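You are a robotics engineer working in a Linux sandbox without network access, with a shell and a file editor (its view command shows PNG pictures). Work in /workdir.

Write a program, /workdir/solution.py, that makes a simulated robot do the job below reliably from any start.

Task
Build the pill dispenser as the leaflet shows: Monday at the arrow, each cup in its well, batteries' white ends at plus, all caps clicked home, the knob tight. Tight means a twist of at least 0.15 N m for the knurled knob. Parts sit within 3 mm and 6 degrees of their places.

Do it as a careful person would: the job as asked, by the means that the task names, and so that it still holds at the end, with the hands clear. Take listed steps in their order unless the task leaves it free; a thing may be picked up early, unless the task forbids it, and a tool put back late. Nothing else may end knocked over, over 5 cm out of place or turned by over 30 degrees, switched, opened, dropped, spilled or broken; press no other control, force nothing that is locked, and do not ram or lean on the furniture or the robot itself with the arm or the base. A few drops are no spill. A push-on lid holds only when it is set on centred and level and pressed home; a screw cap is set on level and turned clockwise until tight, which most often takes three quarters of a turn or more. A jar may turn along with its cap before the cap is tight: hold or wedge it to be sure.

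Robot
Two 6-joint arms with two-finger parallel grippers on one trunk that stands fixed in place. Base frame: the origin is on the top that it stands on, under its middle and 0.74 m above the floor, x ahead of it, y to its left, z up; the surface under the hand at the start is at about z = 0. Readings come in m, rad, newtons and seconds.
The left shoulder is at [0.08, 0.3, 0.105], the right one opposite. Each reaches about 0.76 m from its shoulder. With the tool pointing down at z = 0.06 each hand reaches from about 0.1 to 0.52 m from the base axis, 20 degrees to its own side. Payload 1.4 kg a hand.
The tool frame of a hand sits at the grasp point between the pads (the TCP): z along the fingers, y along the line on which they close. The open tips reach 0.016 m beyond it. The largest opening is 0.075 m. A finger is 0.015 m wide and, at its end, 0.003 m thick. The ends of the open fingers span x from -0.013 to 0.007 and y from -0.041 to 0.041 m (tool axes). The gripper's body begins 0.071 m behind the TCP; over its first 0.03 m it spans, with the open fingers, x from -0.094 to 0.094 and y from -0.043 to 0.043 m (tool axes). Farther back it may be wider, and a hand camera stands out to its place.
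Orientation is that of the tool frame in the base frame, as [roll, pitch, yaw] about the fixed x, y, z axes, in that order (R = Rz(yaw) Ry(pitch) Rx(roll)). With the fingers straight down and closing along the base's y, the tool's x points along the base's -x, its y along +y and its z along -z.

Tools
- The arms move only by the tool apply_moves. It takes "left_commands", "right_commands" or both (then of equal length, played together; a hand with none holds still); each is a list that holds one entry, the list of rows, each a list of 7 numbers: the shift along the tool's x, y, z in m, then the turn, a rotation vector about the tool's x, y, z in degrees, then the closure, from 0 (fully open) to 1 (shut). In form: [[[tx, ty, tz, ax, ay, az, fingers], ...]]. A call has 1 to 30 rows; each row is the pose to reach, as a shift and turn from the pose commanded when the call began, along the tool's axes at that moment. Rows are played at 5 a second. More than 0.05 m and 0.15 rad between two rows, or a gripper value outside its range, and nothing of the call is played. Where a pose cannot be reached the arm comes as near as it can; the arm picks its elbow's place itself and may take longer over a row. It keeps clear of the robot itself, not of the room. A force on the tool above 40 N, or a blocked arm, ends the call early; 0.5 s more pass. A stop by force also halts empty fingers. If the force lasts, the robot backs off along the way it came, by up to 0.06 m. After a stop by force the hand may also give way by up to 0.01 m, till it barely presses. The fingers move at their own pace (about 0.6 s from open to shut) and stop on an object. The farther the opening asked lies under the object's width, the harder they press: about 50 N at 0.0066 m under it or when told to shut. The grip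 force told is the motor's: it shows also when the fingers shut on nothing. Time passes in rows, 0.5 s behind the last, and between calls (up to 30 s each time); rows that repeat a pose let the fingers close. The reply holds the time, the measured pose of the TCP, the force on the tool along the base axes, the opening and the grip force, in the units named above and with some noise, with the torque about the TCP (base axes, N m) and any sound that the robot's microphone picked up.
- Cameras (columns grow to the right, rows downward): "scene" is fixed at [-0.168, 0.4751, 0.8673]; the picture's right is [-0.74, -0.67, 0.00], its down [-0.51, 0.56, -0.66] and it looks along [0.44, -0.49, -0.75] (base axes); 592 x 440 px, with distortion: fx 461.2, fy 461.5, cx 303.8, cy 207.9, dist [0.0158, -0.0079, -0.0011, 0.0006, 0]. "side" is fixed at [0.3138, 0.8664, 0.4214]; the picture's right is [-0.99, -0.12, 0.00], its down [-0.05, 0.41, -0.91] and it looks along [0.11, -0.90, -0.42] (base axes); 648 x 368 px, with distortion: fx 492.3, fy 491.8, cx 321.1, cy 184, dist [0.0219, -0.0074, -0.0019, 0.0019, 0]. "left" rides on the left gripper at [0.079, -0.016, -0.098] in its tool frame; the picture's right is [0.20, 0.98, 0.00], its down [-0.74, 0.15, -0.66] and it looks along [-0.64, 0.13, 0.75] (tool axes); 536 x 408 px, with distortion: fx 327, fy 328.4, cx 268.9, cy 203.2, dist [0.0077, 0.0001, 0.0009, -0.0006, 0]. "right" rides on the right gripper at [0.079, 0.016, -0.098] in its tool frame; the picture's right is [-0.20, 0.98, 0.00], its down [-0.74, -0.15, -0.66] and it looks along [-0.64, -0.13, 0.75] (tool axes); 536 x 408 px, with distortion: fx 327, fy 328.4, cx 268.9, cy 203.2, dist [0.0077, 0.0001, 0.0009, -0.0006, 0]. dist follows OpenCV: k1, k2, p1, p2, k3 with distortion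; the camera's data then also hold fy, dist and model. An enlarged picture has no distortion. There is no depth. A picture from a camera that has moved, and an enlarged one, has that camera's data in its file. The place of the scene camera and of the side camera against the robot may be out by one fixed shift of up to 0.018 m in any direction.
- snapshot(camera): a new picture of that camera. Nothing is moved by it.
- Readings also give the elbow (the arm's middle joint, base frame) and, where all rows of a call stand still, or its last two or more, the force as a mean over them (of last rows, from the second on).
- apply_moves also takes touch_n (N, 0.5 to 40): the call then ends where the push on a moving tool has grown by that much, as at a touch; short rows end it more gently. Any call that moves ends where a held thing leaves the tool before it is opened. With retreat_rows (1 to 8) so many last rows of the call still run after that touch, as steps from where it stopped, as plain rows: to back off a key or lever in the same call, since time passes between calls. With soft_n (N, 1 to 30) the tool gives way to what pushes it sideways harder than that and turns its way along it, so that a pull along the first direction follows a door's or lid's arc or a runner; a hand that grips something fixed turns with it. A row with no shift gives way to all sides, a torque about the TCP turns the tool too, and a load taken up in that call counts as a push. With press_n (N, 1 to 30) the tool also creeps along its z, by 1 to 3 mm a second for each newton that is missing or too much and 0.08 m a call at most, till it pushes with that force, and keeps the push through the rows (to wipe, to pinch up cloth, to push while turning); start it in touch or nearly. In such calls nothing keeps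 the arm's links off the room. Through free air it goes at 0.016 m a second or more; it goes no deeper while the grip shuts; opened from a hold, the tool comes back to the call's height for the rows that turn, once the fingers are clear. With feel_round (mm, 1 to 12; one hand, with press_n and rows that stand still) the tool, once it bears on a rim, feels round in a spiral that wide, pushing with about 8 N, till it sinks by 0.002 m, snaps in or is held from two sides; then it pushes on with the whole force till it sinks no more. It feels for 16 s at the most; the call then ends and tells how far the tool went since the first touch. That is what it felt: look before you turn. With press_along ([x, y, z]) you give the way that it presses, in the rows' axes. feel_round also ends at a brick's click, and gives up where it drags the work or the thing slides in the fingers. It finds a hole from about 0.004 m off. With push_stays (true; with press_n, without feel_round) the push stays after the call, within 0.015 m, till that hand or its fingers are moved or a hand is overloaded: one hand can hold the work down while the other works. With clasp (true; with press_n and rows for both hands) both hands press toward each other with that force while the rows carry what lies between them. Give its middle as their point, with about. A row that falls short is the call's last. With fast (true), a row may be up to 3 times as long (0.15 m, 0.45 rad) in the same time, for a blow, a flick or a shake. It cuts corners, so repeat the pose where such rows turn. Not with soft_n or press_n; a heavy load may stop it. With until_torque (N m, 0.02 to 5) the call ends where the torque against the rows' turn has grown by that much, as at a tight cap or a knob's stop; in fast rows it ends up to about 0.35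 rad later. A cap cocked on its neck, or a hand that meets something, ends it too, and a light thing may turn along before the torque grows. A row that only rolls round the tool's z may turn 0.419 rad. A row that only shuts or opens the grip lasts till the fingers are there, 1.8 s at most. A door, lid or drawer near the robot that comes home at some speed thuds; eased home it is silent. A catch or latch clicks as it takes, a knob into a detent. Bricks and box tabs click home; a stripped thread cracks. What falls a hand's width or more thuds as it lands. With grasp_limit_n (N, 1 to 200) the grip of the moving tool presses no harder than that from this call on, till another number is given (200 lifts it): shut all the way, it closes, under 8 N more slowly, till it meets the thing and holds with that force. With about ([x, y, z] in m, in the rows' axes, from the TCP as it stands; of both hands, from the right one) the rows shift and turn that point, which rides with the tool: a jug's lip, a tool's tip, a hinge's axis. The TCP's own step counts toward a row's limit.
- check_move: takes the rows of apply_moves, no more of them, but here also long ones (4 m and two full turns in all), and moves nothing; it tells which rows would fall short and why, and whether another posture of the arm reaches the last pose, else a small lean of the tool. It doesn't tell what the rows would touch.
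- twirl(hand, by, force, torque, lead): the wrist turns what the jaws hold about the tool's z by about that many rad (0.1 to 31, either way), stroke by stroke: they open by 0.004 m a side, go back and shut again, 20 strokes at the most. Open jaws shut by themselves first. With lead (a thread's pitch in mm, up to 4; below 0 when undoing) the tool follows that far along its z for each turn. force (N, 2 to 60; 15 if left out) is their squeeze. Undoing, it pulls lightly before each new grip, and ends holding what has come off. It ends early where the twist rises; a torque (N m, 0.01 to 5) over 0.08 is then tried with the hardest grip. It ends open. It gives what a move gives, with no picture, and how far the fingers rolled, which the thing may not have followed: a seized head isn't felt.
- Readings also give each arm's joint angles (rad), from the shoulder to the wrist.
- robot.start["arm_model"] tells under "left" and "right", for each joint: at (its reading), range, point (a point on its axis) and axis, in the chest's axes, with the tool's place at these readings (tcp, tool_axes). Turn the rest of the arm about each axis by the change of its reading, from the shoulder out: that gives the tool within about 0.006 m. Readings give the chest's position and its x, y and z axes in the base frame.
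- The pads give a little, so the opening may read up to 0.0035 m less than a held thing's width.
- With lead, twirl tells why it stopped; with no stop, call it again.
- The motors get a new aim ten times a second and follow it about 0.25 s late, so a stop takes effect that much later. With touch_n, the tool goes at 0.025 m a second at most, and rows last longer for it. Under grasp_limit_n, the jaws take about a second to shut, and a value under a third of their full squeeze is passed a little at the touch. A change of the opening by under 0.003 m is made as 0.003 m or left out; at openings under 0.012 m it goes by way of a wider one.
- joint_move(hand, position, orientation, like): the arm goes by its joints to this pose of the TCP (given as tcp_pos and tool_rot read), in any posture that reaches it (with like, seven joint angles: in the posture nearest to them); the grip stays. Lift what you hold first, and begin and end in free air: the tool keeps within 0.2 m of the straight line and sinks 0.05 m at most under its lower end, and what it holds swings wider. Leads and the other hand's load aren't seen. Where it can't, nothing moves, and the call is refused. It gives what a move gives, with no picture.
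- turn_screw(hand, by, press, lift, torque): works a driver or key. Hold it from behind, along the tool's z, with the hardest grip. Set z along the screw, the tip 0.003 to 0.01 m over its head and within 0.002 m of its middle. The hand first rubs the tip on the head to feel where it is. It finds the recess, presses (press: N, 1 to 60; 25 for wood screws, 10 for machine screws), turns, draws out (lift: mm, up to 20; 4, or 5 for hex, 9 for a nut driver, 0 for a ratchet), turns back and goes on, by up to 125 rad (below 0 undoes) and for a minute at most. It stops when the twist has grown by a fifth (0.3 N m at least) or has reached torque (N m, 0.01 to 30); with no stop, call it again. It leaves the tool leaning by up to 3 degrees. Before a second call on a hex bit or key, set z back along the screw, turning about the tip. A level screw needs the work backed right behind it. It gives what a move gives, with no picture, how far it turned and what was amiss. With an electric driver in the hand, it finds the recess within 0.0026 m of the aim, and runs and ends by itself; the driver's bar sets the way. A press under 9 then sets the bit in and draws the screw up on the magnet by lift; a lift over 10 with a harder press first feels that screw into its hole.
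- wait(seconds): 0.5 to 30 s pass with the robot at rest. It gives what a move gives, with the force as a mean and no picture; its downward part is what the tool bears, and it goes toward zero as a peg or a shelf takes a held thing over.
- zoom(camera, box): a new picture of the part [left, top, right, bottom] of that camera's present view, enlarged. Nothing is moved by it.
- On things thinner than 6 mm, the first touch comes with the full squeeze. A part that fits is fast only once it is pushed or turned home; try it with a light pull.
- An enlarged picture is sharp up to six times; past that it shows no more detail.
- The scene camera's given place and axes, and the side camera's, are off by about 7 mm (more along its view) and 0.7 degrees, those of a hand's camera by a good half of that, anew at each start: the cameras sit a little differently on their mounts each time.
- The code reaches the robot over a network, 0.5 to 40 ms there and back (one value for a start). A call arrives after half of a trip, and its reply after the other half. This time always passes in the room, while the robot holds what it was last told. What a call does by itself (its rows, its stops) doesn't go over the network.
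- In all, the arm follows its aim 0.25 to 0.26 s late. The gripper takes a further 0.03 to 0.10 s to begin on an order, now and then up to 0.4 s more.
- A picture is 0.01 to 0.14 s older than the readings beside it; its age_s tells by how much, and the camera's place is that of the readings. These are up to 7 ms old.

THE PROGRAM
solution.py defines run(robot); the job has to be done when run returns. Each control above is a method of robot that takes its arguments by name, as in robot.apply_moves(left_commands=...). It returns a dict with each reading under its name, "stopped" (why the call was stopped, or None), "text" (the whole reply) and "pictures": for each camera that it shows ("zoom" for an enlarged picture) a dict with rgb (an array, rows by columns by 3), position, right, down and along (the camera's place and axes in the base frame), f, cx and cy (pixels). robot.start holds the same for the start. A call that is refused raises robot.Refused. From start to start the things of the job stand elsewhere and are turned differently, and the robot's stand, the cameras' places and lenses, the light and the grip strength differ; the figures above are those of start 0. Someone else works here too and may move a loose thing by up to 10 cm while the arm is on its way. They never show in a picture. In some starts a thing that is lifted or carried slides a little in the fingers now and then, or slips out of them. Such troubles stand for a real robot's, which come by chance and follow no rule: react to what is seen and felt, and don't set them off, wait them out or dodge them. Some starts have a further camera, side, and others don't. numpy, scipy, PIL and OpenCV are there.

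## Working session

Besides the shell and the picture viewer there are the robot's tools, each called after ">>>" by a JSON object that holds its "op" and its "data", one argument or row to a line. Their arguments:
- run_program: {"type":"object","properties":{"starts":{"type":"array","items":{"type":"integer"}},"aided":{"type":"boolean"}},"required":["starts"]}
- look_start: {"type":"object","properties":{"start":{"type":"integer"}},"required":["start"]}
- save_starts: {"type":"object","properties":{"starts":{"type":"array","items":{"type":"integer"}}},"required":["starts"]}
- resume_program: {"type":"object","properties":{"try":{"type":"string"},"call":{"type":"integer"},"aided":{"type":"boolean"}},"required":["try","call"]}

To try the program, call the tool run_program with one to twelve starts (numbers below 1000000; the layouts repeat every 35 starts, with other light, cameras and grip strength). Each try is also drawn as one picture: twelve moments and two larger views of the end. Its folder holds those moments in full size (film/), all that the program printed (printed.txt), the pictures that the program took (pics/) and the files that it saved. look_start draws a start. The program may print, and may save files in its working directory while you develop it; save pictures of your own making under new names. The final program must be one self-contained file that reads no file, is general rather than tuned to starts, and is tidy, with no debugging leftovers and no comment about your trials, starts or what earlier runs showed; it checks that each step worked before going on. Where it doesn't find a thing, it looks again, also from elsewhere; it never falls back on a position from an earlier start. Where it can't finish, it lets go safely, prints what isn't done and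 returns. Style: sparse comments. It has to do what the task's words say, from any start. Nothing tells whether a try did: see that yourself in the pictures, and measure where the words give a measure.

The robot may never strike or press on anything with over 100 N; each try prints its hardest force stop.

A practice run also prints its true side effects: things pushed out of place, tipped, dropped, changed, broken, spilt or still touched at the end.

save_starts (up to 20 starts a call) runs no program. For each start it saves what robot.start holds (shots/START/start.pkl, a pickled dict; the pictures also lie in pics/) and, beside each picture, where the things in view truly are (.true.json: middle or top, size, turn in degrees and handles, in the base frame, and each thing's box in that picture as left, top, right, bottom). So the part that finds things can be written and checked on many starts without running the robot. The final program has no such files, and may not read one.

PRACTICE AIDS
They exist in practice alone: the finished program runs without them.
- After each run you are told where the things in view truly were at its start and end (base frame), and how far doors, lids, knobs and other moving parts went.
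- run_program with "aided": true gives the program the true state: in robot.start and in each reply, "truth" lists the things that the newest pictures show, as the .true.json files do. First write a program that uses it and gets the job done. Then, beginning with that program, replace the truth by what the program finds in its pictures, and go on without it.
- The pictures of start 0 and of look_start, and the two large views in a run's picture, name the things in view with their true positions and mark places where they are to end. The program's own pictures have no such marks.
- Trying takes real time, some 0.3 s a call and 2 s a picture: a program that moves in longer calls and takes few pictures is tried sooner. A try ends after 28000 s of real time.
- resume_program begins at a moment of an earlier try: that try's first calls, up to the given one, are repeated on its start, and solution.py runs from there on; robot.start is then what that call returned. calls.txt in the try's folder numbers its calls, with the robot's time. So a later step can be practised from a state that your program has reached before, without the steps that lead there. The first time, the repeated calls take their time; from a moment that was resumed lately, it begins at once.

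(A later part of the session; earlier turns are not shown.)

```bash
cd /workdir; cat src/70_watch.py src/75_search.py src/80_job.py
```

```text
# ---------------------------------------------------------------- looking

class Watcher(Planner):
    """Keeps the places of things, and the arms' errors, up to date from pictures."""

    def __init__(self, robot):
        super().__init__(robot)
        self.album = []  # (arm, view) of the wide views so far
        self.marks = []  # (name, pose) of a large part for each spell in which it stood still
        self.sightings = []  # (arm, mark, joint angles, pose before the camera, doubt)

    def scenery(self, arm, part):
        """What may hide a part from this arm's camera."""
        held = [] if arm.load in (None, part) else placed(arm.load.solids, arm.pose @ arm.grip)
        return self.things([part]) + held

    def without_arms(self, view):
        for arm in self.arms:
            for centre, radius in zip(*arm.balls(arm.q, arm.gap)):
                if view.depth(centre) > 0.15:
                    view.hide(centre[None], 0.8 * radius)
        return view

    def learn(self):
        """Fits the arms' errors and the marks' poses to all sightings; returns how badly each one fits."""
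        who, marks, q, seen, doubts = map(np.array, zip(*self.sightings))
        whiten = np.linalg.inv(np.linalg.cholesky(doubts))

        def misses(x):
            poses, drifts = np.empty_like(seen), []
            for k, arm in enumerate(self.arms):
                bias = USUAL + SPREAD * x[17 * k:17 * k + 17]
                poses[who == k] = arm.pose_at(q[who == k], bias) @ arm.mount(bias) @ seen[who == k]
                drifts += list(arm.drift(bias) / (2.5 * MM))
            off = whiten @ between(flat(*x[34:].reshape(-1, 3)[marks].T), poses)[..., None]
            return np.r_[off.ravel(), x[:34], drifts]

        start = [(arm.bias - USUAL) / SPREAD for arm in self.arms] + [np.r_[T[:2, 3], yaw_of(T)] for _, T in self.marks]
        best = least_squares(misses, np.concatenate(start), method='lm', x_scale='jac', max_nfev=600)
        for k, arm in enumerate(self.arms):
            arm.bias = USUAL + SPREAD * best.x[17 * k:17 * k + 17]
        self.marks = [(name, flat(*x)) for (name, _), x in zip(self.marks, best.x[34:].reshape(-1, 3))]
        return norm(best.fun[:6 * len(q)].reshape(-1, 6))

    def note(self, arm, view, part, fit):
        """Takes a fit of a large part as a sighting; one that doesn't agree with the earlier ones starts a new spell."""
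        spells = [k for k, (name, _) in enumerate(self.marks) if name == part.name]
        doubt = fit.doubt + leeway(fit.T, view.hand, [0.4] * 3, [0.12] * 3)
        before = [a.bias for a in self.arms]
        for mark in spells[-1:] + [len(self.marks)]:
            marks = list(self.marks)
            self.marks += [(part.name, levelled(fit.T))] * (mark == len(marks))
            self.sightings.append((self.arms.index(arm), mark, view.q, inv(view.T) @ fit.T, doubt))
            self.misfit = self.learn()
            if self.misfit.max() < 6:
                part.place = self.marks[mark][1]
                return True
            self.sightings.pop()
            self.marks, self.arms[0].bias, self.arms[1].bias = marks, *before
        return False

    def calibrate(self, arm, mark, count):
        """Learns the errors of the arm's readings from several views of one large part."""
        self.give_way(arm)
        visited = []
        for _ in range(count + 4):
            T, cost = self.viewpoints(arm, apply(mark.pose, mark.corners.mean(0)), (0.22, 0.28, 0.35, 0.45), leans=(-20, 0, 20))
            if visited:
                apart = norm((arm.joints_for(T)[:, None] - visited) * [1, 1, 1, 1.5, 2, 0.7]).min(1)
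                cost = cost - 2 * np.minimum(apart, 1.2)
            self.travel(arm, T[cost.argmin()])
            picture = arm.view().picture
            visited.append(arm.q)
            if len(arm.finger_views) < 5:
                arm.find_fingers(picture)
            view = self.without_arms(arm.view_of(picture))
            self.album.append((arm, view))
            fit = self.relocate(arm, view, mark, 0.07 if len(visited) < 3 else 0.03)
            count -= fit.score > 0.5 and self.note(arm, view, mark, fit)
            if not count:
                return
        raise Trouble('the ' + mark.name + ' is not seen well enough')

    def relocate(self, arm, view, part, reach):
        around = self.scenery(arm, part)
        turns = np.array([0, -8, 8]) * DEG
        best = None
        for _, T in slide(view, part.solids, part.pose @ flat(0, 0, turns), reach, around, 2):
            doubt = leeway(T, view.T, [2] * 3, [5] * 3) + leeway(T, T, [20, 20, 10], [1, 1, 10])
            fit = Fit([view], part.solids, T, doubt, around, 14)
            fit = Fit([view], part.solids, T, doubt, around, 8, fit.T)
            if best is None or fit.score > best.score:
                best = fit
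        return best

    def refit(self, arm, views, part, guess, mm, degrees):
        """Fits a part that stands on the table or in its seat, as far off its guessed place as that."""
        around, view = self.scenery(arm, part), views[0]
        doubt = leeway(guess, view.hand, [0.6] * 3, [0.25] * 3) + leeway(guess, guess, [mm, mm, 0.2], [0.1, 0.1, degrees])
        start = guess
        if mm > 2:
            turns = np.array([0, -1, 1])[:3 if degrees > 3 else 1] * degrees * DEG
            start = (slide(view, part.solids, guess @ flat(0, 0, turns), 2.5 * mm * MM, around) or [(0, guess)])[0][1]
        fit = Fit(views, part.solids, guess, doubt, around, 12, start)
        return Fit(views, part.solids, guess, doubt, around, 6, fit.T)

    def refit_grip(self, arm, views, mm=0.3, degrees=0.3):
        """Fits the held part in the hand."""
        part, hand = arm.load, views[0].hand
        guess, pinch = hand @ arm.grip, hand @ shift(*PINCH)
        doubt = leeway(guess, pinch, [mm, 0.3, mm], [0.3, degrees, 0.3]) + leeway(guess, guess, [0] * 3, [0, 0, degrees])
        around = self.scenery(arm, part)
        fit = Fit(views, part.solids, guess, doubt, around, 12)
        return Fit(views, part.solids, guess, doubt, around, 6, fit.T)


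SURE, LIKELY = 0.5, 0.33


class Searcher(Watcher):
    """Finds things whose place is not known."""

    def __init__(self, robot):
        super().__init__(robot)
        self.fixed_cameras = [camera for camera in ('scene', 'side') if camera in robot.start['pictures']]

    def overview(self, camera):
        """A picture from a fixed camera."""
        size = self.robot.start['pictures'][camera]['rgb'].shape[1::-1]
        view = View(self.robot.zoom(camera=camera, box=[0, 0, *size])['pictures']['zoom'])
        return self.without_arms(view)

    def find_bench(self, view):
        """Places the bench by its leaflet, with slack for the fixed camera's error."""
        poses = flat(*np.meshgrid([0.42, 0.52, 0.62], np.arange(-0.5, 0.51, 0.1))).reshape(-1, 4, 4)
        fits = [Fit([view], LEAFLET, T, leeway(T, T, [30, 30, 0.2], [0.1, 0.1, 3]) + leeway(T, view.T, [5] * 3, [0.5] * 3),
                    reach=10) for _, T in slide(view, LEAFLET, poses, 0.08, keep=6)]
        best = max(fits, key=lambda fit: fit.score * np.sqrt(fit.count), default=None)
        if best is not None and best.score > 0.45:
            self.bench = levelled(best.T)
            self.room = MOUNTINGS + placed(BENCH, self.bench)
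            self.room += [solid for y in (-0.03, 0.03) for solid in placed(LEAFLET, self.bench @ shift(-0.035, y))]

    def refit_bench(self):
        views = [view for view in self.past_views() if len(Edges(view, LEAFLET, self.bench)) > 25]
        doubt, T = leeway(self.bench, self.bench, [20, 20, 0.5], [0.05, 0.05, 2]), self.bench
        for reach in (24, 16, 8):
            fit = Fit(views, LEAFLET, self.bench, doubt, reach=reach, start=T)
            T = fit.T
        if fit.score > 0.35:
            self.bench = levelled(T)
            self.room = MOUNTINGS + placed(BENCH, self.bench)

    def past_views(self):
        for arm, view in self.album:
            view.hand = arm.pose_at(view.q)
            view.T = view.hand @ arm.mount()
            yield view

    def table(self):
        """Points of the table on which parts may lie, and how likely each is to hold one."""
        grid = vector(*np.meshgrid(np.arange(-0.53, 0.15, 0.03), np.arange(-0.52, 0.57, 0.03)), 0.015).reshape(-1, 3)
        cells = apply(self.bench, grid)
        inner = (abs(grid[:, :2] - [-0.2, 0.02]) < [0.26, 0.47]).all(1)
        free = distance_to(MOUNTINGS + placed(BENCH, self.bench), cells, 0.01) > 0
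        return cells[free], np.where(inner, 1.0, 0.25)[free]

    def shown(self, view, cells):
        """Which cells a view shows well."""
        sight_lines = cells + np.linspace(0.05, 0.6, 12)[:, None, None] * (view.eye - cells)
        free = distance_to(MOUNTINGS + placed(LEAFLET, self.bench), sight_lines, 0.02).min(0) > 0.005
        return free & self.in_sight(view, apply(inv(view.T), cells), view.eye - cells) & view.shows(view.pixel(cells), 0)

    @staticmethod
    def in_sight(lens, local, away):
        share = (lens.f * local[..., :2] / np.maximum(local[..., 2:], 1e-3) + lens.centre) / lens.size
        beside_fingers = abs(share[..., 0] - 0.5) > 0.9 * (share[..., 1] - 0.25)
        return (abs(share - 0.5) < 0.44).all(-1) & beside_fingers & (norm(away) < 0.55) & (unit(away)[..., 2] > 0.5)

    def sweep(self, cells, weights):
        """Yields views from the free hands, each time of the weightiest cells that have not been seen yet."""
        closeness = np.exp(-(norm(cells[:, None] - cells) / 0.12) ** 2)
        arm = self.album[-1][0] if self.album else None
        while weights.sum() > 1:
            aim = (closeness @ weights * (weights > 0)).argmax()
            options = []
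            for seer in (seer for seer in self.arms if seer.load is None):
                T, cost = self.viewpoints(seer, cells[aim], (0.25, 0.32, 0.4, 0.5), (-30, -15, 0, 15), (-20, 0, 20))
                if len(T):
                    camera = T @ seer.mount()
                    seen = self.in_sight(Camera(seer.lens, np.eye(4)), apply(inv(camera), cells), camera[:, None, :3, 3] - cells)
                    cost = 0.3 * cost - seen @ weights / (closeness[aim] @ weights) + 0.15 * self.random.random(len(T))
                    options.append((cost.min() + 0.4 * (seer is not arm), seer, T[cost.argmin()]))
            weights = weights * (1 - 0.7 * closeness[aim])
            if options:
                _, arm, T = min(options, key=lambda option: option[0])
                try:
                    self.give_way(arm)
                    self.travel(arm, T, 0.004)
                except NoWay:
                    continue
                view = self.without_arms(arm.view())
                self.album.append((arm, view))
                weights = weights * ~self.shown(view, cells)
                yield view

    def examine(self, view, part, point):
        """Tries the part with its patch at that point; returns how well it fits, and its pose."""
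        _, radius, middle = part.patch
        count = int(min(1500 * part.radius, 35) / part.turns) + 1 if part.turns else 1
        poses = flat(*point[:2], np.arange(count) / count * 2 * np.pi / max(part.turns, 1)) @ shift(*-middle[:2])
        solids, around, finds = self.whole(part), self.things([part]), [(0.0, None)]
        for vote, T in slide(view, solids, poses, 0.65 * radius, around, 2):
            if vote > 0.15:
                doubt = leeway(T, T, [8, 8, 0.2], [0.1, 0.1, 6 * bool(part.turns) + 0.01])
                fit = Fit([view], solids, T, doubt + leeway(T, view.T, [1] * 3, [0.3] * 3), around, 6)
                whole = view.shows(view.pixel(apply(fit.T, part.corners))).mean()
                finds.append((fit.score * min(whole / 0.85, 1) * colour_match(view, part, fit.T), levelled(fit.T)))
        return max(finds, key=lambda find: find[0])

    def plausible(self, view, points, middle):
        """Whether these points are on free table, and nothing known stands between the camera and `middle`."""
        sight_line = middle + np.linspace(0.003, 0.3, 100)[:, None] * unit(view.eye - middle)
        points, solids = points * [1, 1, 0] + UP * 2 * MM, MOUNTINGS + placed(BENCH, self.bench) + self.things()
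        on_bench = (abs(apply(inv(self.bench), middle)[:2] - [-0.2, 0.02]) < [0.38, 0.62]).all()
        return on_bench and (distance_to(solids, np.r_[points, sight_line], 0.01) > 0).all()

    def allot(self, finds, parts):
        """Shares the sites of the finds out among the parts so that they fit best in all; returns the least score."""
        sites, best = [], {}
        for score, name, T, view in sorted(finds, key=lambda find: -find[0]):
            part = next((part for part in parts if part.name == name), None)
            if part and self.plausible(view, apply(T, 0.7 * part.balls[:, :3]), apply(T, part.patch[2])):
                near = [k for k, site in enumerate(sites) if norm(site - T[:2, 3]) < 0.028]
                sites += [] if near else [T[:2, 3]]
                best.setdefault((near[0] if near else len(sites) - 1, name), (score, T))
        table = np.array([[best.get((k, part.name), [0])[0] for k in range(len(sites) + len(parts))] for part in parts])
        rows, columns = linear_sum_assignment(table, maximize=True)
        for part, k in zip(parts, columns):
            part.place = best.get((k, part.name), (0, None))[1]
        return table[rows, columns].min()

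    def spot(self, views, parts):
        """Looks for these parts in one view after the other; those that aren't found are left without a place."""
        groups = [[part for part in parts if (part.radius > 0.06) == large] for large in (True, False)]
        finds = []
        for view in views:
            least = 1
            for part in parts:
                part.place = None
            for group in filter(None, groups):
                for name, part in {part.name: part for part in group}.items():
                    settled = [apply(T, part.patch[2]) for score, other, T, _ in finds if other == name and score > 0.65]
                    points = [p for p in patches(view, part.patch, 8) if self.plausible(view, p[None], p)
                              and all(norm(p - earlier) > 1.2 * part.patch[1] for earlier in settled)]
                    for point in points[:3] if part.radius < 0.06 or not settled else []:
                        score, T = self.examine(view, part, point)
                        finds += [(score, name, T, view)] * int(score > LIKELY)
                least = min(least, self.allot(finds, group))
            if least > SURE:
                break

    def find(self, part):
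        """Looks for one part, first round its last place."""
        cells, weights = self.table()
        if part.place is not None:
            weights = 0.1 * weights + (norm(cells - part.place[:3, 3]) < 0.12 + part.radius / 2)
        overviews = map(self.overview, self.fixed_cameras if part is self.base else ())
        target = self.stand if part.name == 'washer' else part
        target.place = part.place = None
        self.spot(itertools.chain(overviews, self.sweep(cells, weights)), [target])
        if target.place is None:
            raise Trouble(f'the {part.name} is not to be found')
        part.place = target.place @ shift(z=STAND * (target is self.stand))

    def survey(self):
        """Finds the bench and the base, learns the arms' errors there, and finds the parts."""
        for camera in self.fixed_cameras * 2:
            if self.bench is None:
                self.find_bench(self.overview(camera))
            for arm in self.arms:
                self.rest(arm)
        if self.bench is None:
            raise Trouble('the leaflet is not to be found')
        self.find(self.base)
        for arm in self.arms:
            self.calibrate(arm, self.base, 6)
        views, (cells, weights) = list(self.past_views()), self.table()
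        for view in views:
            weights = weights * (1 - 0.7 * self.shown(view, cells))
        washer = next(part for part in self.parts if part.name == 'washer')
        self.spot(itertools.chain(views, self.sweep(cells, weights)), [self.stand if p is washer else p for p in self.parts])
        if self.stand.place is not None:
            washer.place = self.stand.place @ shift(z=STAND)
        self.refit_bench()


# ---------------------------------------------------------------- the job

class Job(Searcher):

    def lower(self, arm, T, heights, free=False):
        """Steps down through these heights above T; tells whether it got through them untouched."""
        for height in heights:
            short = arm.glide(shift(z=height) @ T, free=free)
            if arm.cut_short or short[2] < (-5 if free else -3.2) * MM:
                return False
        return True

    def approach(self, arm, T, height):
        """Comes down through free air to that height above T."""
        start = (arm.pose - T)[2, 3] - height
        steps = np.r_[np.arange(start, 0.018, -0.025), 0.009, 0.004, 0] + height
        if not self.lower(arm, T, steps, free=True):
            raise Trouble('something is in the way')

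    def rise(self, arm, least):
        arm.glide(self.above(arm, arm.pose, least, arm.gap))

    def take(self, arm, part):
        gap, G = opening(part), grasps(part)[arm.choice[1:]]
        self.give_way(arm)
        self.travel(arm, self.above(arm, part.pose @ G, HOVER, gap), gap)
        fit = self.refit(arm, [arm.view(part.hull(part.pose, 0.018))], part, part.pose, 6, 5 if part.turns else 0.01)
        if fit.score < 0.3:
            raise Lost(part)
        part.place = levelled(fit.T, part.place[2, 3])
        pose = levelled(fit.T, fit.T[2, 3])
        self.approach(arm, pose @ G, 0)
        arm.set_gap(0, grasp_limit_n=part.squeeze)
        if abs(arm.gap - part.width + 1 * MM) > 2.5 * MM:
            raise Trouble('missed the ' + part.name)
        view = arm.view(part.hull(pose, 0.008))
        sideways = (inv(view.hand) @ pose)[1, 3]
        pose = shift(*-sideways * view.hand[:3, 1]) @ pose
        fit = self.refit(arm, [view], part, pose, 1.5, 2 if part.turns else 0.01)
        arm.load, arm.grip = part, inv(view.hand) @ fit.T
        self.rise(arm, HOVER)

    def put_down(self, arm, pose):
        part, T = arm.load, pose @ inv(arm.grip)
        self.travel(arm, self.above(arm, T, HOVER, arm.gap))
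        self.approach(arm, T, 0.004)
        self.lower(arm, T, np.arange(1, -6, -2) * MM)
        part.place = levelled(arm.pose @ arm.grip)
        self.let_go(arm, 22 * MM)

    def let_go(self, arm, spare):
        arm.play([arm.q])
        part, arm.load = arm.load, None
        arm.set_gap(opening(part, spare))
        self.rise(arm, HOVER)

    def sight_seat(self, arm, target, mm):
        """Looks at the held part and its host; returns the seat's pose."""
        part, host = arm.load, arm.load.host
        both = np.r_[part.hull(host.pose @ target, 0.02), part.hull(arm.pose @ arm.grip, 0.005)]
        views = [arm.view()] + ([arm.view(both)] if part.radius < 0.05 else [])
        self.held = self.refit_grip(arm, views[-1:], 0.4, 0.5)
        arm.grip = inv(views[-1].hand) @ self.held.T
        fit = self.refit(arm, views, host, host.pose, mm, 1.5 if host is self.base else 3)
        if fit.count < 40:
            return host.pose @ target
        if fit.score < 0.4:
            raise Lost(self.base)
        host.place = levelled(fit.T) if host is self.base else levelled(inv(host.host.pose) @ fit.T, host.place[2, 3])
        return fit.T @ target

    def insert(self, arm, target):
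        """Brings the held part down into its seat; returns the seat's pose."""
        part = arm.load
        self.travel(arm, self.above(arm, part.host.pose @ target @ inv(arm.grip), self.lift_over(part), arm.gap))
        seat = self.sight_seat(arm, target, 4)
        for attempt in range(4):
            self.approach(arm, seat @ inv(arm.grip), part.entry + 0.004)
            seat = self.sight_seat(arm, target, 1.5)
            T = seat @ inv(arm.grip)
            for height in np.array([3, 2.5, 2, 1.5]) * MM + part.entry:
                if norm(arm.glide(shift(z=height) @ T, free=True)[:2]) < 0.55 * MM:
                    break
            self.lower(arm, T, np.arange(part.entry - 1 * MM, part.proud - 7 * MM, -2.5 * MM))
            if self.height_over(arm, seat) < part.proud + 2.5 * MM:
                return seat
            arm.glide(shift(z=part.entry + 0.012) @ T)
        raise Trouble('the ' + part.name + " doesn't go in")

    @staticmethod
    def height_over(arm, seat):
        return (inv(seat) @ arm.pose @ arm.grip)[2, 3]

    def snap(self, arm):
        clicks = arm.clicks
        for force in (12, 18, 25, 32):
            arm.push(force)
            if arm.clicks > clicks:
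                return True
        return False

    def fit_in(self, part):
        for _ in range(4):
            choice, target, final = self.next_move(part)
            arm = self.arms[choice[0]]
            if arm.load is None:
                arm.choice = choice
                self.take(arm, part)
            if final:
                break
            self.put_down(arm, target)
        seat = self.insert(arm, target)
        if part.snaps:
            self.snap(arm)
        if part.name == 'knob':
            self.screw(arm, seat)
        part.place, part.home = target, True
        self.let_go(arm, 8 * MM)
        return arm, seat
```

```bash
cd /workdir; cat dev/hooks.py dev/trace.py dev/x9.py dev/build.sh dev/fake.py dev/lib.py dev/rec.py
```

```text
# ================= DEV HOOKS
import pickle, time, os, sys, traceback
np.set_printoptions(precision=2, suppress=True, linewidth=200)
exec(open('/workdir/dev/truthmap.py').read())


class Spy:
    def __init__(s, robot):
        s.robot, s.start, s.Refused, s.n, s.truth, s.last, s.texts = robot, robot.start, robot.Refused, 0, robot.start.get('truth', []), robot.start, []
    def __getattr__(s, name):
        f = getattr(s.robot, name)
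        def call(**k):
            s.n += 1
            r = f(**k)
            if r.get('truth') and r.get('pictures'): s.truth = r['truth']
            if 't' in r: s.last = r
            extra = [l for l in r['text'].split('\n') if not any(l.startswith(p) for p in ('t:', 'left_', 'right_', 'chest', 'pictur', 'Pictur')) and 'joints allow' not in l]
            if name not in ('zoom', 'snapshot') and any(e.strip() for e in extra): log('   [%d %s] %s' % (s.n, name, ' | '.join(e for e in extra if e.strip())[:400]))
            return r
        return call

LOG = open('log.txt', 'w')
def log(*a):
    print(*a, file=LOG, flush=True)

def true_of(job, part):
    c = [truth_pose(t) for p, t in truth_parts(job, job.robot.truth) if p.name == part.name]
    held = [a for a in job.arms if a.load is part]
    at = held[0].pose @ held[0].grip if held else part.pose
    return min(c, key=lambda T: norm(T[:3, 3] - at[:3, 3])) if c else None

def fmt(step): return '[%5.1f %5.1f %5.1f | %4.1f %4.1f %5.1f]' % (*(step[:3] / MM), *(step[3:] / DEG))

def draw(view, fits):
    im = view.rgb[:, :, ::-1].copy()
    cs, _ = cv2.findContours(view.hidden, cv2.RETR_LIST, cv2.CHAIN_APPROX_SIMPLE); cv2.drawContours(im, cs, -1, (255, 128, 0), 1)
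    for f in fits:
        for e in f.edges:
            if e.view is not view: continue
            for p, k in zip(view.pixel(apply(f.T, e.local)), e.misses(f.T, 1.5)[1]):
                cv2.circle(im, tuple(np.round(p * 16).astype(int)), 16, (0, 255, 0) if k > 0.4 else (255, 0, 255), -1, cv2.LINE_AA, 4)
    return im

def dump(job, name):
    st = dict(n=job.robot.n, sightings=job.sightings, marks=job.marks, bench=job.bench, room=[(s.__dict__) for s in job.room], stand=job.stand.place,
              parts=[(p.place, p.home) for p in [job.base] + job.parts],
              arms=[{k: (job.parts.index(v) if isinstance(v, Part) else v) for k, v in a.__dict__.items() if k not in ('robot', 'finger_views')} for a in job.arms])
    pickle.dump(st, open('state_%s.pkl' % name, 'wb')); log('== state', name, 'call', job.robot.n, 't %.0f' % job.robot.last['t'])

def undump(job, path):
    st = pickle.load(open(path, 'rb')); job.bench = st['bench']; job.sightings, job.marks = st['sightings'], st['marks']; job.robot.n = st['n']
    job.room = []; job.stand.place = st['stand']
    for d in st['room']:
        s = Solid.__new__(Solid); s.__dict__.update(d); job.room.append(s)
    for p, (a, b) in zip([job.base] + job.parts, st['parts']): p.place, p.home = a, b
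    for a, d in zip(job.arms, st['arms']):
        a.__dict__.update(d); a.load = None if a.load is None else job.parts[a.load]

def stub_survey(job):
    set_truth(job, job.robot.truth)
    v = View(job.robot.start['pictures']['scene'])
    job.bench = flat(0.53, slide(v, LEAFLET, [flat(0.53, job.base.pose[1, 3])], 0.1)[0][1][1, 3])

T0 = time.time(); FITS = []
def force(job, arm): return np.array(job.robot.last[arm.hand + '_force'])
def wrap_method(cls, name, after=None, before=None):
    f = getattr(cls, name)
    def g(self, *a, **k):
        if before: before(self, *a, **k)
        r = f(self, *a, **k)
        if after: after(self, r, *a, **k)
        return r
    setattr(cls, name, g)

def snap(job, views, fit, tag):
    for v, k in zip(views, 'abcdefgh'): cv2.imwrite('fit_%03d%s_%s.jpg' % (job.robot.n, k, tag.replace(' ', '')), draw(v, [fit]))

def true_rel(job, part):
    a, b = true_of(job, part), true_of(job, part.host)
    return '' if a is None or b is None else 'TRUE ' + fmt(between(part.seat, inv(b) @ a))

def pack(v): return dict(pic={**v.picture, 'rgb': cv2.imencode('.jpg', v.rgb, [cv2.IMWRITE_JPEG_QUALITY, 96])[1]}, T=v.T, hand=v.hand, hidden=np.packbits(v.hidden))
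def record(job, kind, arm, views, part, args, fit):
    with open('fits.pkl', 'ab') as f:
        pickle.dump(dict(kind=kind, n=job.robot.n, views=[pack(v) for v in views], part=([job.base] + job.parts).index(part) if part in [job.base] + job.parts else part.name, args=args, T=fit.T, score=fit.score,
                         places=[(p.place, p.home) for p in [job.base] + job.parts], load=None if arm.load is None else job.parts.index(arm.load), grip=arm.grip), f)

def t_refit(job, fit, arm, views, part, guess, *a):
    log('  %d refit %s %.2f n %d' % (job.robot.n, part.name, fit.score, fit.count), fmt(between(guess, fit.T))); snap(job, views, fit, part.name)
    record(job, 'refit', arm, views, part, (guess,) + a, fit)
def t_grip(job, fit, arm, views, *a):
    log('  %d grip %.2f n %d' % (job.robot.n, fit.score, fit.count), fmt(between(arm.grip, inv(views[0].hand) @ fit.T)), 'gap %.1f' % (arm.gap / MM)); snap(job, views, fit, 'held')
    record(job, 'grip', arm, views, arm.load, a, fit)
wrap_method(Watcher, 'refit', t_refit); wrap_method(Watcher, 'refit_grip', t_grip)
wrap_method(Planner, 'next_move', lambda job, r, part: log('##', part.name, job.arms[r[0][0]].hand, 'tilt %.0f' % (TILTS[r[0][2]] / DEG), 'final', r[2], 'call', job.robot.n, 't %.0f real %.0f cpu %.0f' % (job.robot.last['t'], time.time() - T0, time.process_time())))
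wrap_method(Job, 'take', lambda job, r, arm, part: log('  took: gap %.1f' % (arm.gap / MM), 'grip vs plan', fmt(between(inv(grasps(part)[arm.choice[1:]]), arm.grip))))
wrap_method(Job, 'sight_seat', lambda job, r, arm, *a: log('    seen rel', fmt(between(np.eye(4), inv(r) @ arm.pose @ arm.grip)), true_rel(job, arm.load)))
wrap_method(Job, 'lower', lambda job, r, arm, T, h, free=False: log('  %d lower %s' % (job.robot.n, r), 'to %.1f' % (h[-1] / MM), fmt(between(T, arm.pose)), force(job, arm)))
_push = Arm.push
def push(arm, F):
    p = arm.pose; _push(arm, F); log('  push', F, fmt(between(p, arm.pose)))
Arm.push = push

def report(job):
    log('bench', job.bench[:2, 3] / MM, yaw_of(job.bench) / DEG, 'views', len(job.album), 'misfit', job.misfit.max(), len(job.marks))
    tr = truth_parts(job, job.robot.start['truth'])
    for p in [job.base] + job.parts:
        c = [truth_pose(t) for q, t in tr if q.name == p.name]
        log('  ', p.name, None if p.place is None else fmt(min((between(T, p.place) for T in c), key=lambda d: norm(d[:3]))) if c else p.place[:2, 3])

def screw(self, arm, seat):
    dump(self, 'knob'); self.seat0 = seat
    part = arm.load
    around = lambda T, turns: seat @ flat(0, 0, turns) @ inv(seat) @ T
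    middle, turns = seat @ shift(z=0.003) @ inv(arm.grip), np.arange(-10, 11) * 0.11
    fine = np.isfinite(self.effort(arm, around(middle, turns), 0.01, opening(part, 12 * MM), self.obstacles()))
    low, high = 10 - np.argmin(np.r_[fine[10::-1], False]) + 1, 10 + np.argmin(np.r_[fine[10:], False]) - 1
    log('range', turns[low] / DEG, turns[high] / DEG)
    at, total = 10, 0
    for k in range(14):
        height = self.height_over(arm, seat); y0 = yaw_of(inv(seat) @ arm.pose)
        arm.follow(shift(z=height - 0.003) @ around(middle, turns[low:at][::-1]), force=3, until_torque=0.2)
        total += wrap(yaw_of(inv(seat) @ arm.pose) - y0)
        log('stroke', k, 'total %.0f' % (total / DEG), 'h %.1f' % (height / MM), fmt(between(seat, arm.pose @ arm.grip)), force(self, arm), self.robot.last[arm.hand + '_torque'], arm.cut_short)
        stop = arm.cut_short
        arm.play([arm.q]); arm.load = None; arm.set_gap(opening(part, 12 * MM))
        v = arm.view(part.hull(seat, 0.03)); cv2.imwrite('tw_%d.jpg' % k, v.rgb[:, :, ::-1])
        log('   truth', [(t['name'], t['centre'], t['yaw']) for t in self.robot.truth if any(w in t['name'] for w in ('knob', 'base', 'cover'))])
        if stop: arm.load = part; break
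        arm.follow(around(middle, turns[low:high + 1]), free=True); arm.glide(around(middle, turns[high]), free=True)
        arm.set_gap(0, grasp_limit_n=part.squeeze); arm.load = part; at = high
Job.screw = screw

def run(robot):
    robot = Spy(robot); job = Job(robot)
    if RESUME: undump(job, RESUME); [a.take(robot.start) for a in job.arms]
    else: job.survey(); report(job); dump(job, 'survey')
    for k, part in enumerate(job.parts):
        if part.home or k not in WHICH: continue
        for attempt in range(3):
            try: arm, seat = job.fit_in(part); break
            except Lost as e: log('!!', e); job.find(e.part)
        view = arm.view(part.hull(part.pose, 0.02))
        fit = job.refit(arm, [view], part, seat, 1.5, 2 if part.turns else 0.01)
        log('  done', true_rel(job, part)); dump(job, str(k))
RESUME = None; WHICH = [4, 12, 13, 14, 15]
#!/bin/bash
cd /workdir; (for f in src/*.py; do cat $f; done; for f in "$@"; do cat dev/$f.py; done) > solution.py; python -c "compile(open('/workdir/solution.py').read(),'s','exec')"
"""Kinematic stand-in: checks grips, views and routes on all layouts."""
exec(open('/workdir/dev/lib.py').read())
exec(open('/workdir/dev/truthmap.py').read())
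BEN=pickle.load(open('/workdir/dev/benches.pkl','rb'))
class R: pass
class FFit:
    def __init__(s,T): s.T,s.score,s.count=T,0.9,100
class FView: pass
def fplay(arm,path,gap=None,**o):
    arm.rows=getattr(arm,'rows',0)+len(path); arm.calls=getattr(arm,'calls',0)+1
    arm.q=np.array(path[-1]); arm.command=arm.reading=skeleton(arm.side,arm.q)[1]; arm.cut_short=False
    if gap is not None: arm.gap=gap if gap>0 else arm.expect
def fview(arm,points=None):
    v=FView(); v.hand=arm.pose; v.picture=None; return v
Arm.play=fplay; Arm.view=fview; Arm.find_fingers=lambda a,p:None; Arm.view_of=lambda a,p:fview(a); Arm.push=lambda a,f:setattr(a,'clicks',a.clicks+1)
class Fake(Job):
    def refit(s,arm,views,part,guess,*a): arm.expect=part.width-MM; return FFit(guess)
    def refit_grip(s,arm,views,*a): return FFit(arm.pose@arm.grip)
    def relocate(s,arm,view,part,reach): return FFit(part.pose)
    def note(s,*a): return True
    def without_arms(s,v): return v
    def screw(s,*a): pass
    def height_over(s,*a): return 0
def make(s,cls=None):
    r=R(); r.start=start_of(s); P=(cls or Fake)(r); set_truth(P,truth_of(s))
    for a in P.arms: a.lag=a.lag*0
    P.bench=flat(0.473 if s in(15,18) else 0.523,np.round((BEN[s]+0.01)/0.05)*0.05-0.01); P.room=MOUNTINGS+placed(BENCH,P.bench)
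    for p in P.parts:
        if p.place is None:
            c=[flat(x,P.bench[1,3]+y) for x,y in((0.5,0.42),(0.42,0.42),(0.4,0.35),(0.3,0.3))] if p.name=='knob' else [flat(0.45,P.bench[1,3]-0.17,0,0.012)]
            p.place=max(c,key=lambda T:distance_to(P.obstacles(),T[None,:3,3],0.06)[0])
    return P
if __name__=='__main__':
  import traceback
  for s in map(int,sys.argv[1:]) if len(sys.argv)>1 else range(35):
    P=make(s); out=[]; t0=time.time()
    def attempt(name,f):
        try: f()
        except Trouble as e:
            tb=[x.name for x in traceback.extract_tb(sys.exc_info()[2])][2:]
            out.append('%s: %s %s'%(name,e,'>'.join(tb)))
            pickle.dump((s,[(a.q,a.gap,None if a.load is None else P.parts.index(a.load),a.grip) for a in P.arms],[(p.place,p.home) for p in P.parts],getattr(P,'last_route',None)),open('/tmp/fail_%d_%s.pkl'%(s,name.replace(' ','')),'wb'))
            for a in P.arms:
                a.load=None; fplay(a,[a.joints_for(P.rest_pose(a))])
    _route=P.route
    def route(arm,goal,gap,*a): P.last_route=(P.arms.index(arm),goal,gap); return _route(arm,goal,gap,*a)
    P.route=route
    for a in P.arms: attempt('cal'+a.hand[0],lambda:P.calibrate(a,P.base,6))
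    for p in P.parts:
        attempt(p.name[:7],lambda:P.fit_in(p)); p.place,p.home=p.seat,True
    print(s,'%.0fs'%(time.time()-t0),'rows',sum(a.rows for a in P.arms),'calls',sum(a.calls for a in P.arms),'; '.join(out),flush=True)
import sys,os; sys.path.insert(0,'/workdir/dev')
import pickle,glob,json,time
for f in sorted(glob.glob('/workdir/src/*.py')): exec(compile(open(f).read(),f,'exec'))
np.set_printoptions(precision=3,suppress=True,linewidth=200)
from mont import mont
from util import load,rect
def draw(view,fits,scale=1):
    im=cv2.resize(view.rgb[:,:,::-1],None,fx=scale,fy=scale,interpolation=cv2.INTER_CUBIC).copy()
    cs,_=cv2.findContours(cv2.resize(view.hidden,None,fx=scale,fy=scale,interpolation=cv2.INTER_NEAREST),cv2.RETR_LIST,cv2.CHAIN_APPROX_SIMPLE); cv2.drawContours(im,cs,-1,(255,128,0),1)
    for f in fits:
        for e in f.edges:
            if e.view is not view: continue
            w=e.misses(f.T,1.5)[1]
            for p,k in zip(view.pixel(apply(f.T,e.local)),w):
                cv2.circle(im,tuple(np.round(((p+0.5)*scale-0.5)*16).astype(int)),16,(0,255,0) if k>0.4 else (255,0,255),-1,cv2.LINE_AA,4)
    return im
FING=np.array([(x,y,z) for xs,ys,z in (((-9,5),(-0.5,4),17),((-30,11),(-0.5,12),-20),((-75,17),(-0.5,33),-62)) for x in xs for y in ys])*MM
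def cover_fingers(view,hand,gap,pad=2.5*MM):
    for s in (-1,1):
        pts=(FING+[0,gap/2,0])*[1,s,1]
        for a,b in ((0,8),(4,12)):
            cv2.fillConvexPoly(view.hidden,cv2.convexHull(np.round(view.pixel(apply(hand,pts[a:b]))).astype(np.int32)),1)
    body=[(x*MM,y*MM,z*MM) for x in(-95,8) for y in(-70,70) for z in(-58,-75)]
    cv2.fillConvexPoly(view.hidden,cv2.convexHull(np.round(view.pixel(apply(hand,body))).astype(np.int32)),1)
    k=int(pad*view.f/0.13)*2+1
    view.hidden=cv2.dilate(view.hidden,np.ones((k,k),np.uint8))
def dimfit(model,P,shots,free,prior=3.0,iters=4,spread=[.02]*3+[.06]*3,reach=6,verbose=True):
    """shots: dicts with views,guess,T"""
    P=dict(P); P0=dict(P)
    for it in range(iters):
        S=model(P); H=np.eye(len(free))/prior**2*1e-6*1e6; g=np.array([(P0[k]-P[k]) for k in free])/prior**2; sc=[]
        Sd=[model({**P,k:P[k]+1e-4}) for k in free]
        for sh in shots:
            sp=sh.get('spread',spread); ar=sh.get('around',())
            f=Fit(sh["views"],S,sh["guess"],np.diag(sp)**2,reach=reach,start=sh['T'],around=ar); sh['T']=f.T; sh['fit']=f; sc.append(f.score)
            if f.score<0.3: continue
            A=[];M=[];W=[]
            for e in f.edges:
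                v=e.view; e.measure(5); miss,w,sl=e.misses(f.T,3.0 if it<iters-2 else 1.5)
                pts=apply(f.T,e.local); D=np.zeros((len(e),len(free)))
                for k in np.unique(e.owner):
                    so=S[k]; ST=f.T@so.T; dist=v.depth(ST[:3,3]+ST[:3,2]*so.z.mean()); spc=6*dist/v.f
                    r0=apply(ST,so.rims(apply(inv(ST),v.eye),spc)[1]); m=np.flatnonzero(e.owner==k)
                    near=np.argmin(((pts[m,None]-r0[None])**2).sum(2),1)
                    for j,Sj in enumerate(Sd):
                        s2=Sj[k]
                        if np.array_equal(s2.T,so.T) and np.array_equal(s2.z,so.z) and s2.radius==so.radius and s2.bore==so.bore and s2.fillet==so.fillet and np.array_equal(s2.outline,so.outline): continue
                        ST2=f.T@s2.T; r1=apply(ST2,s2.rims(apply(inv(ST2),v.eye),spc)[1])
                        if len(r1)==len(r0): D[m,j]=((r1-r0)[near]*sl[m,:3]).sum(1)/1e-4
                A.append(np.c_[sl,D]);M.append(miss);W.append(w)
            A,M,W=map(np.concatenate,(A,M,W)); N=(A.T*W/5)@A; b=(A.T*W/5)@M
            pr=np.diag(np.asarray(sp,float)**-2); N[:6,:6]+=pr; b[:6]+=pr@between(f.T,sh['guess'])
            K=N[6:,:6]@np.linalg.inv(N[:6,:6]); H+=N[6:,6:]-K@N[:6,6:]; g+=b[6:]-K@b[:6]
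        d=np.linalg.solve(H,g)
        for k,x in zip(free,d): P[k]+=x*(1.5 if it<iters-2 else 1)
        if verbose: print(it,'score %.3f min %.2f'%(np.mean(sc),np.min(sc)),'maxstep %.2f'%np.abs(d).max(),flush=True)
    sd=np.sqrt(np.diag(np.linalg.inv(H)))
    print(', '.join('%s=%.2f'%(k,P[k])+('(%.1f)'%s if s>0.15 else '') for k,s in zip(free,sd)))
    return P
def mount_of(pic,T,gap):
    v=View(pic); v.T=inv(T)@v.T; S=finger_model(gap)
    C=np.diag([.003]*3+[.005]*3)**2; f=Fit([v],S,np.eye(4),C,reach=24); f=Fit([v],S,np.eye(4),C,reach=8,start=f.T)
    return f.T
def shots_of(word,runs=(19,17)):
    out=[]
    for run in runs:
        D=pickle.load(open(f'/workdir/runs/007_start{run}/log.pkl','rb'))
        for l in D['log']:
            if word in l['thing']['name']:
                vs=[View(p) for p in l['pics']]
                for v in vs: cover_fingers(v,l['T'],0.075,6*MM)
                t=l['thing']; out.append(dict(views=vs,thing=t,run=run,h=l['h'],hand=l['T']))
    return out
def truth_of(s):
    out={}
    for cam in ('scene','side','left','right'):
        tr=json.load(open(f'/workdir/shots/{s}/pics/000_{cam}.true.json'))
        tr=tr if isinstance(tr,list) else tr.get('things',tr)
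        for t in tr: out[(t['name'],tuple(t['centre']))]=t
    return list(out.values())
def start_of(s): return pickle.load(open(f'/workdir/shots/{s}/start.pkl','rb'))
def unpack(d):
    v=View({**d['pic'],'rgb':cv2.imdecode(d['pic']['rgb'],1)},d['T']); v.hand=d['hand']; v.hidden=np.unpackbits(d['hidden'])[:v.hidden.size].reshape(v.hidden.shape); return v
def wire(view,solids,im=None,col=(0,255,255)):
    im=view.rgb[:,:,::-1].copy() if im is None else im
    for s in solids:
        c=apply(s.T,s.corners); n=len(c)//2
        for i in range(n):
            for a,b in ((i,(i+1)%n),(n+i,n+(i+1)%n))+(((i,n+i),) if n<10 or i%4==0 else ()):
                p=np.linspace(c[a],c[b],40); p=p[view.depth(p)>0.03]
                if len(p)>1: cv2.polylines(im,[np.clip(view.pixel(p),-5000,5000).round().astype(np.int32)],False,col,1,cv2.LINE_AA)
    return im
exec(open('/workdir/dev/lib.py').read())
def records(run):
    out=[]
    with open(f'/workdir/runs/{run}/fits.pkl','rb') as f:
        while True:
            try: out.append(pickle.load(f))
            except EOFError: return out
class _R: pass
def world(r):
    P=Searcher.__new__(Searcher); P.base,P.parts=leaflet_steps(); P.stand=washer_stand(); P.bench=r.get('bench'); P.arms=[_R(),_R()]
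    for p,(a,b) in zip([P.base]+P.parts,r['places']): p.place,p.home=a,b
    V=[unpack(d) for d in r['views']]; a=P.arms[0]; P.arms[1].load=None
    a.load=None if r['load'] is None else P.parts[r['load']]; a.grip=r['grip']; a.pose=V[0].hand
    return P,a,V,([P.base]+P.parts)[r['part']] if not isinstance(r['part'],str) else P.stand
```

View /workdir/start0/pics/000_scene.png

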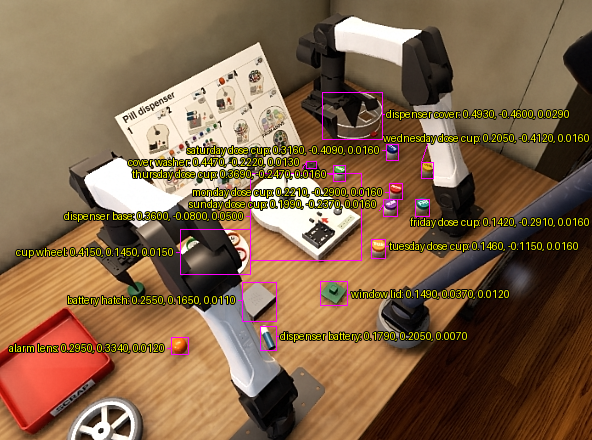

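```bash
cd /workdir; ls runs; ls runs/018_start12 | head -80; cat dev/truthmap.py; tail -60 runs/018_start3/log.txt
```

```text
003_start24
004_start24
005_start24
006_start12
006_start2
006_start24
006_start5
007_start17
007_start19
008_start12
008_start24
009_start12
010_start12
010_start24
011_start12
011_start24
012_start12
013_start24
013_start47
014_start12
014_start24
015_start26
016_start12
017_start11
017_start18
017_start19
017_start26
017_start3
017_start4
017_start7
017_start9
018_start12
018_start19
018_start25
018_start3
019_start3
calls.txt
film
film.png
fit_062a_cupwheel.jpg
fit_069a_cupwheel.jpg
fit_072a_base.jpg
fit_072a_held.jpg
fit_078a_base.jpg
fit_078a_held.jpg
fit_093a_cupwheel.jpg
fit_096a_cover.jpg
fit_103a_cover.jpg
fit_119a_cover.jpg
fit_126a_cover.jpg
fit_129a_base.jpg
fit_129a_held.jpg
fit_135a_base.jpg
fit_135a_held.jpg
fit_157a_cover.jpg
fit_160a_washer.jpg
fit_167a_washer.jpg
fit_171a_base.jpg
fit_171a_held.jpg
fit_171b_base.jpg
fit_175a_base.jpg
fit_175a_held.jpg
fit_175b_base.jpg
fit_179a_base.jpg
fit_179a_held.jpg
fit_179b_base.jpg
fit_181a_washer.jpg
fit_184a_base.jpg
fit_184a_held.jpg
fit_184b_base.jpg
fit_188a_base.jpg
fit_188a_held.jpg
fit_188b_base.jpg
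fit_192a_base.jpg
fit_192a_held.jpg
fit_192b_base.jpg
fit_194a_knob.jpg
fits.pkl
log.txt
pics
printed.txt
solution.py
state_12.pkl
state_13.pkl
state_14.pkl
state_4.pkl
state_survey.pkl
def truth_pose(t):
    n=t['name']; c=t['centre']; z=t['foot_top_z'][0]; T=flat(c[0],c[1],(t['yaw']+90)*DEG,z)
    if n=='dispenser base': T=T@shift(0.04)
    if n=='dispenser cover': T=T@shift(0.0065)
    return T
def truth_parts(P,tr):
    out=[]; bats=[p for p in P.parts if p.name=='battery']
    for t in tr:
        n=t['name']
        if n=='dispenser base': out.append((P.base,t))
        elif n=='dispenser battery':
            if bats: out.append((bats.pop(0),t))
        else:
            n={'dispenser cover':'cover','cover washer':'washer','knurled knob':'knob'}.get(n,n).replace(' dose','')
            out+=[(p,t) for p in P.parts if p.name.lower()==n]
    return out
def set_truth(P,tr):
    for p,t in truth_parts(P,tr): p.place=truth_pose(t)
   alarm lens [  6.0   7.9   0.0 |  0.0  0.0 -23.0]
   battery hatch [  1.3   6.7   0.0 |  0.0  0.0 180.0]
   cup wheel [ -8.3   2.0   0.0 |  0.0  0.0   0.3]
   Wednesday cup [ -5.5 -11.5   0.0 | -0.0 -0.0 -136.0]
   Tuesday cup [ -5.5 -11.7   0.0 | -0.0 -0.0 -136.0]
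   Monday cup [  0.4  -2.3   0.0 | -0.0 -0.0 -166.0]
   Sunday cup [  1.3   1.9   0.0 |  0.0  0.0  18.0]
   Saturday cup [ -0.1  -9.1   0.0 |  0.0  0.0  48.0]
   Friday cup [ -2.3  -4.7   0.0 |  0.0  0.0  73.0]
   Thursday cup [  1.1  -0.9   0.0 |  0.0  0.0 -25.0]
   cover [ -4.3  -4.7   0.0 |  0.0  0.0   0.2]
   washer [ -0.5  -3.2   0.0 |  0.0  0.0  91.3]
   knob [ 0.31 -0.01]
   window lid [  3.2   8.1   0.0 |  0.0  0.0 178.2]
== state survey call 68 t 188
## cup wheel right tilt 6 final True call 68 t 188 real 295 cpu 71
  70 refit cup wheel 0.81 n 740 [ 12.1   2.1   0.3 |  0.9  0.3  -0.3]
  75 lower True to 0.0 [  1.0   0.1   0.2 | -0.1 -0.0   0.2] [ 0.4 -0.2  1.9]
  77 refit cup wheel 0.77 n 764 [  1.4   0.0   0.1 |  0.9  0.3  -0.2]
  took: gap 29.3 grip vs plan [ -2.2  -0.0  -2.4 | -1.1  0.1   0.4]
  80 grip 0.80 n 608 [  0.0  -0.1   0.0 |  0.0  0.0  -0.0] gap 29.3
  80 refit base 0.00 n 0 [  0.0   0.0   0.0 |  0.0  0.0   0.0]
    seen rel [ -1.1   0.4  82.9 |  0.0 -0.1   0.1] TRUE [ -1.0  -0.3  83.6 |  0.0  0.0   0.0]
  85 lower True to 21.8 [ -0.1   0.1  20.8 |  0.3  0.0  -0.1] [-0.1 -0.2  0.1]
  86 grip 0.80 n 565 [ -0.0  -0.0   0.1 |  0.1  0.0   0.0] gap 29.3
  86 refit base 0.63 n 89 [  0.5  -0.6  -0.2 |  0.1  0.1  -0.2]
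    seen rel [  1.2  -0.8  21.1 | -0.2  0.0  -0.0] TRUE [  1.0  -1.3  21.6 |  0.0  0.0   0.0]
  98 lower False to -5.7 [  0.7   0.5  -1.0 | -0.0 -0.2   0.0] [0.3 0.1 4.6]
  102 refit cup wheel 0.82 n 555 [ -0.3   0.9  -0.2 |  0.0  0.2   0.2]
  done TRUE [  0.0  -0.3   0.6 |  0.0  0.0   0.0]
== state 4 call 102 t 222
## cover right tilt 44 final False call 102 t 222 real 357 cpu 73
  104 refit cover 0.27 n 494 [  4.1 -12.1   2.8 | -0.4 -0.6  -4.8]
!! the cover is not where it was
## cover right tilt 44 final False call 106 t 229 real 368 cpu 74
  108 refit cover 0.31 n 506 [  3.3  -7.5   3.8 | -0.3 -0.6  -2.6]
  113 lower True to 0.0 [  0.8  -1.3   4.9 | -0.4 -0.5  -0.2] [ 2.2 -2.3  1.7]
  115 refit cover 0.52 n 634 [ -3.7   4.0   3.7 | -0.4  0.2   3.1]
  took: gap 27.9 grip vs plan [  6.2  -0.8  -4.4 | -1.7  0.4  -2.6]
  124 lower True to 4.0 [ -0.1   0.7   3.5 | -0.1  0.1   0.2] [ 0.5 -0.2  0.3]
  127 lower False to -5.0 [  0.8   0.0   1.8 |  0.2 -0.4   0.0] [-1.6  0.3  2.8]
## cover right tilt 12 final True call 130 t 260 real 422 cpu 76
  132 refit cover 0.54 n 559 [  1.1  -1.4   1.6 |  0.6 -0.2   0.0]
  136 lower True to 0.0 [  0.7   0.8   1.8 |  0.1 -0.1   0.1] [1.5 1.9 4.6]
  138 refit cover 0.52 n 507 [  1.7  -0.0  -0.6 |  0.8 -0.1   0.3]
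  took: gap 28.4 grip vs plan [ -0.0   0.6   2.2 | -0.7  0.4  -0.1]
  141 grip 0.43 n 461 [  0.1  -0.0  -0.1 | -0.1  0.2  -0.1] gap 28.4
  141 refit base 0.67 n 150 [ -1.2   0.7   0.1 | -0.0  0.1   0.1]
    seen rel [  0.2   1.1  83.9 | -0.1 -0.7  -0.1] TRUE [ -0.5   0.6  83.0 |  0.0  0.0   0.0]
  146 lower True to 33.5 [  0.0  -0.2  33.5 | -0.0 -0.0  -0.1] [ 0.1 -0.1 -0.1]
  147 grip 0.46 n 455 [ -0.0  -0.0  -0.1 | -0.0  0.1  -0.0] gap 28.4
  147 refit base 0.64 n 139 [  0.3  -0.5  -0.0 | -0.0  0.2  -0.1]
    seen rel [  0.4  -0.1  33.6 | -0.2  0.1   0.1] TRUE [  0.5  -0.4  34.0 |  0.0  0.0   0.0]
  162 lower False to -6.5 [  0.6   0.4  -0.3 |  0.0 -0.3   0.1] [ 0.6 -1.3  6.1]
  166 refit cover 0.59 n 322 [  0.2   1.8  -0.1 | -0.1 -0.0  -0.2]
  done TRUE [ -0.5  -0.5   0.0 |  0.0  0.0  -1.0]
== state 12 call 166 t 293
## washer right tilt 20 final True call 166 t 293 real 490 cpu 78
  168 refit washer 0.73 n 71 [  3.1  -0.6   0.7 | -0.0 -0.1   0.0]
  173 lower True to 0.0 [ -0.4  -0.3  -0.4 |  0.1 -0.3  -0.0] [-0.4  0.   1.7]
```

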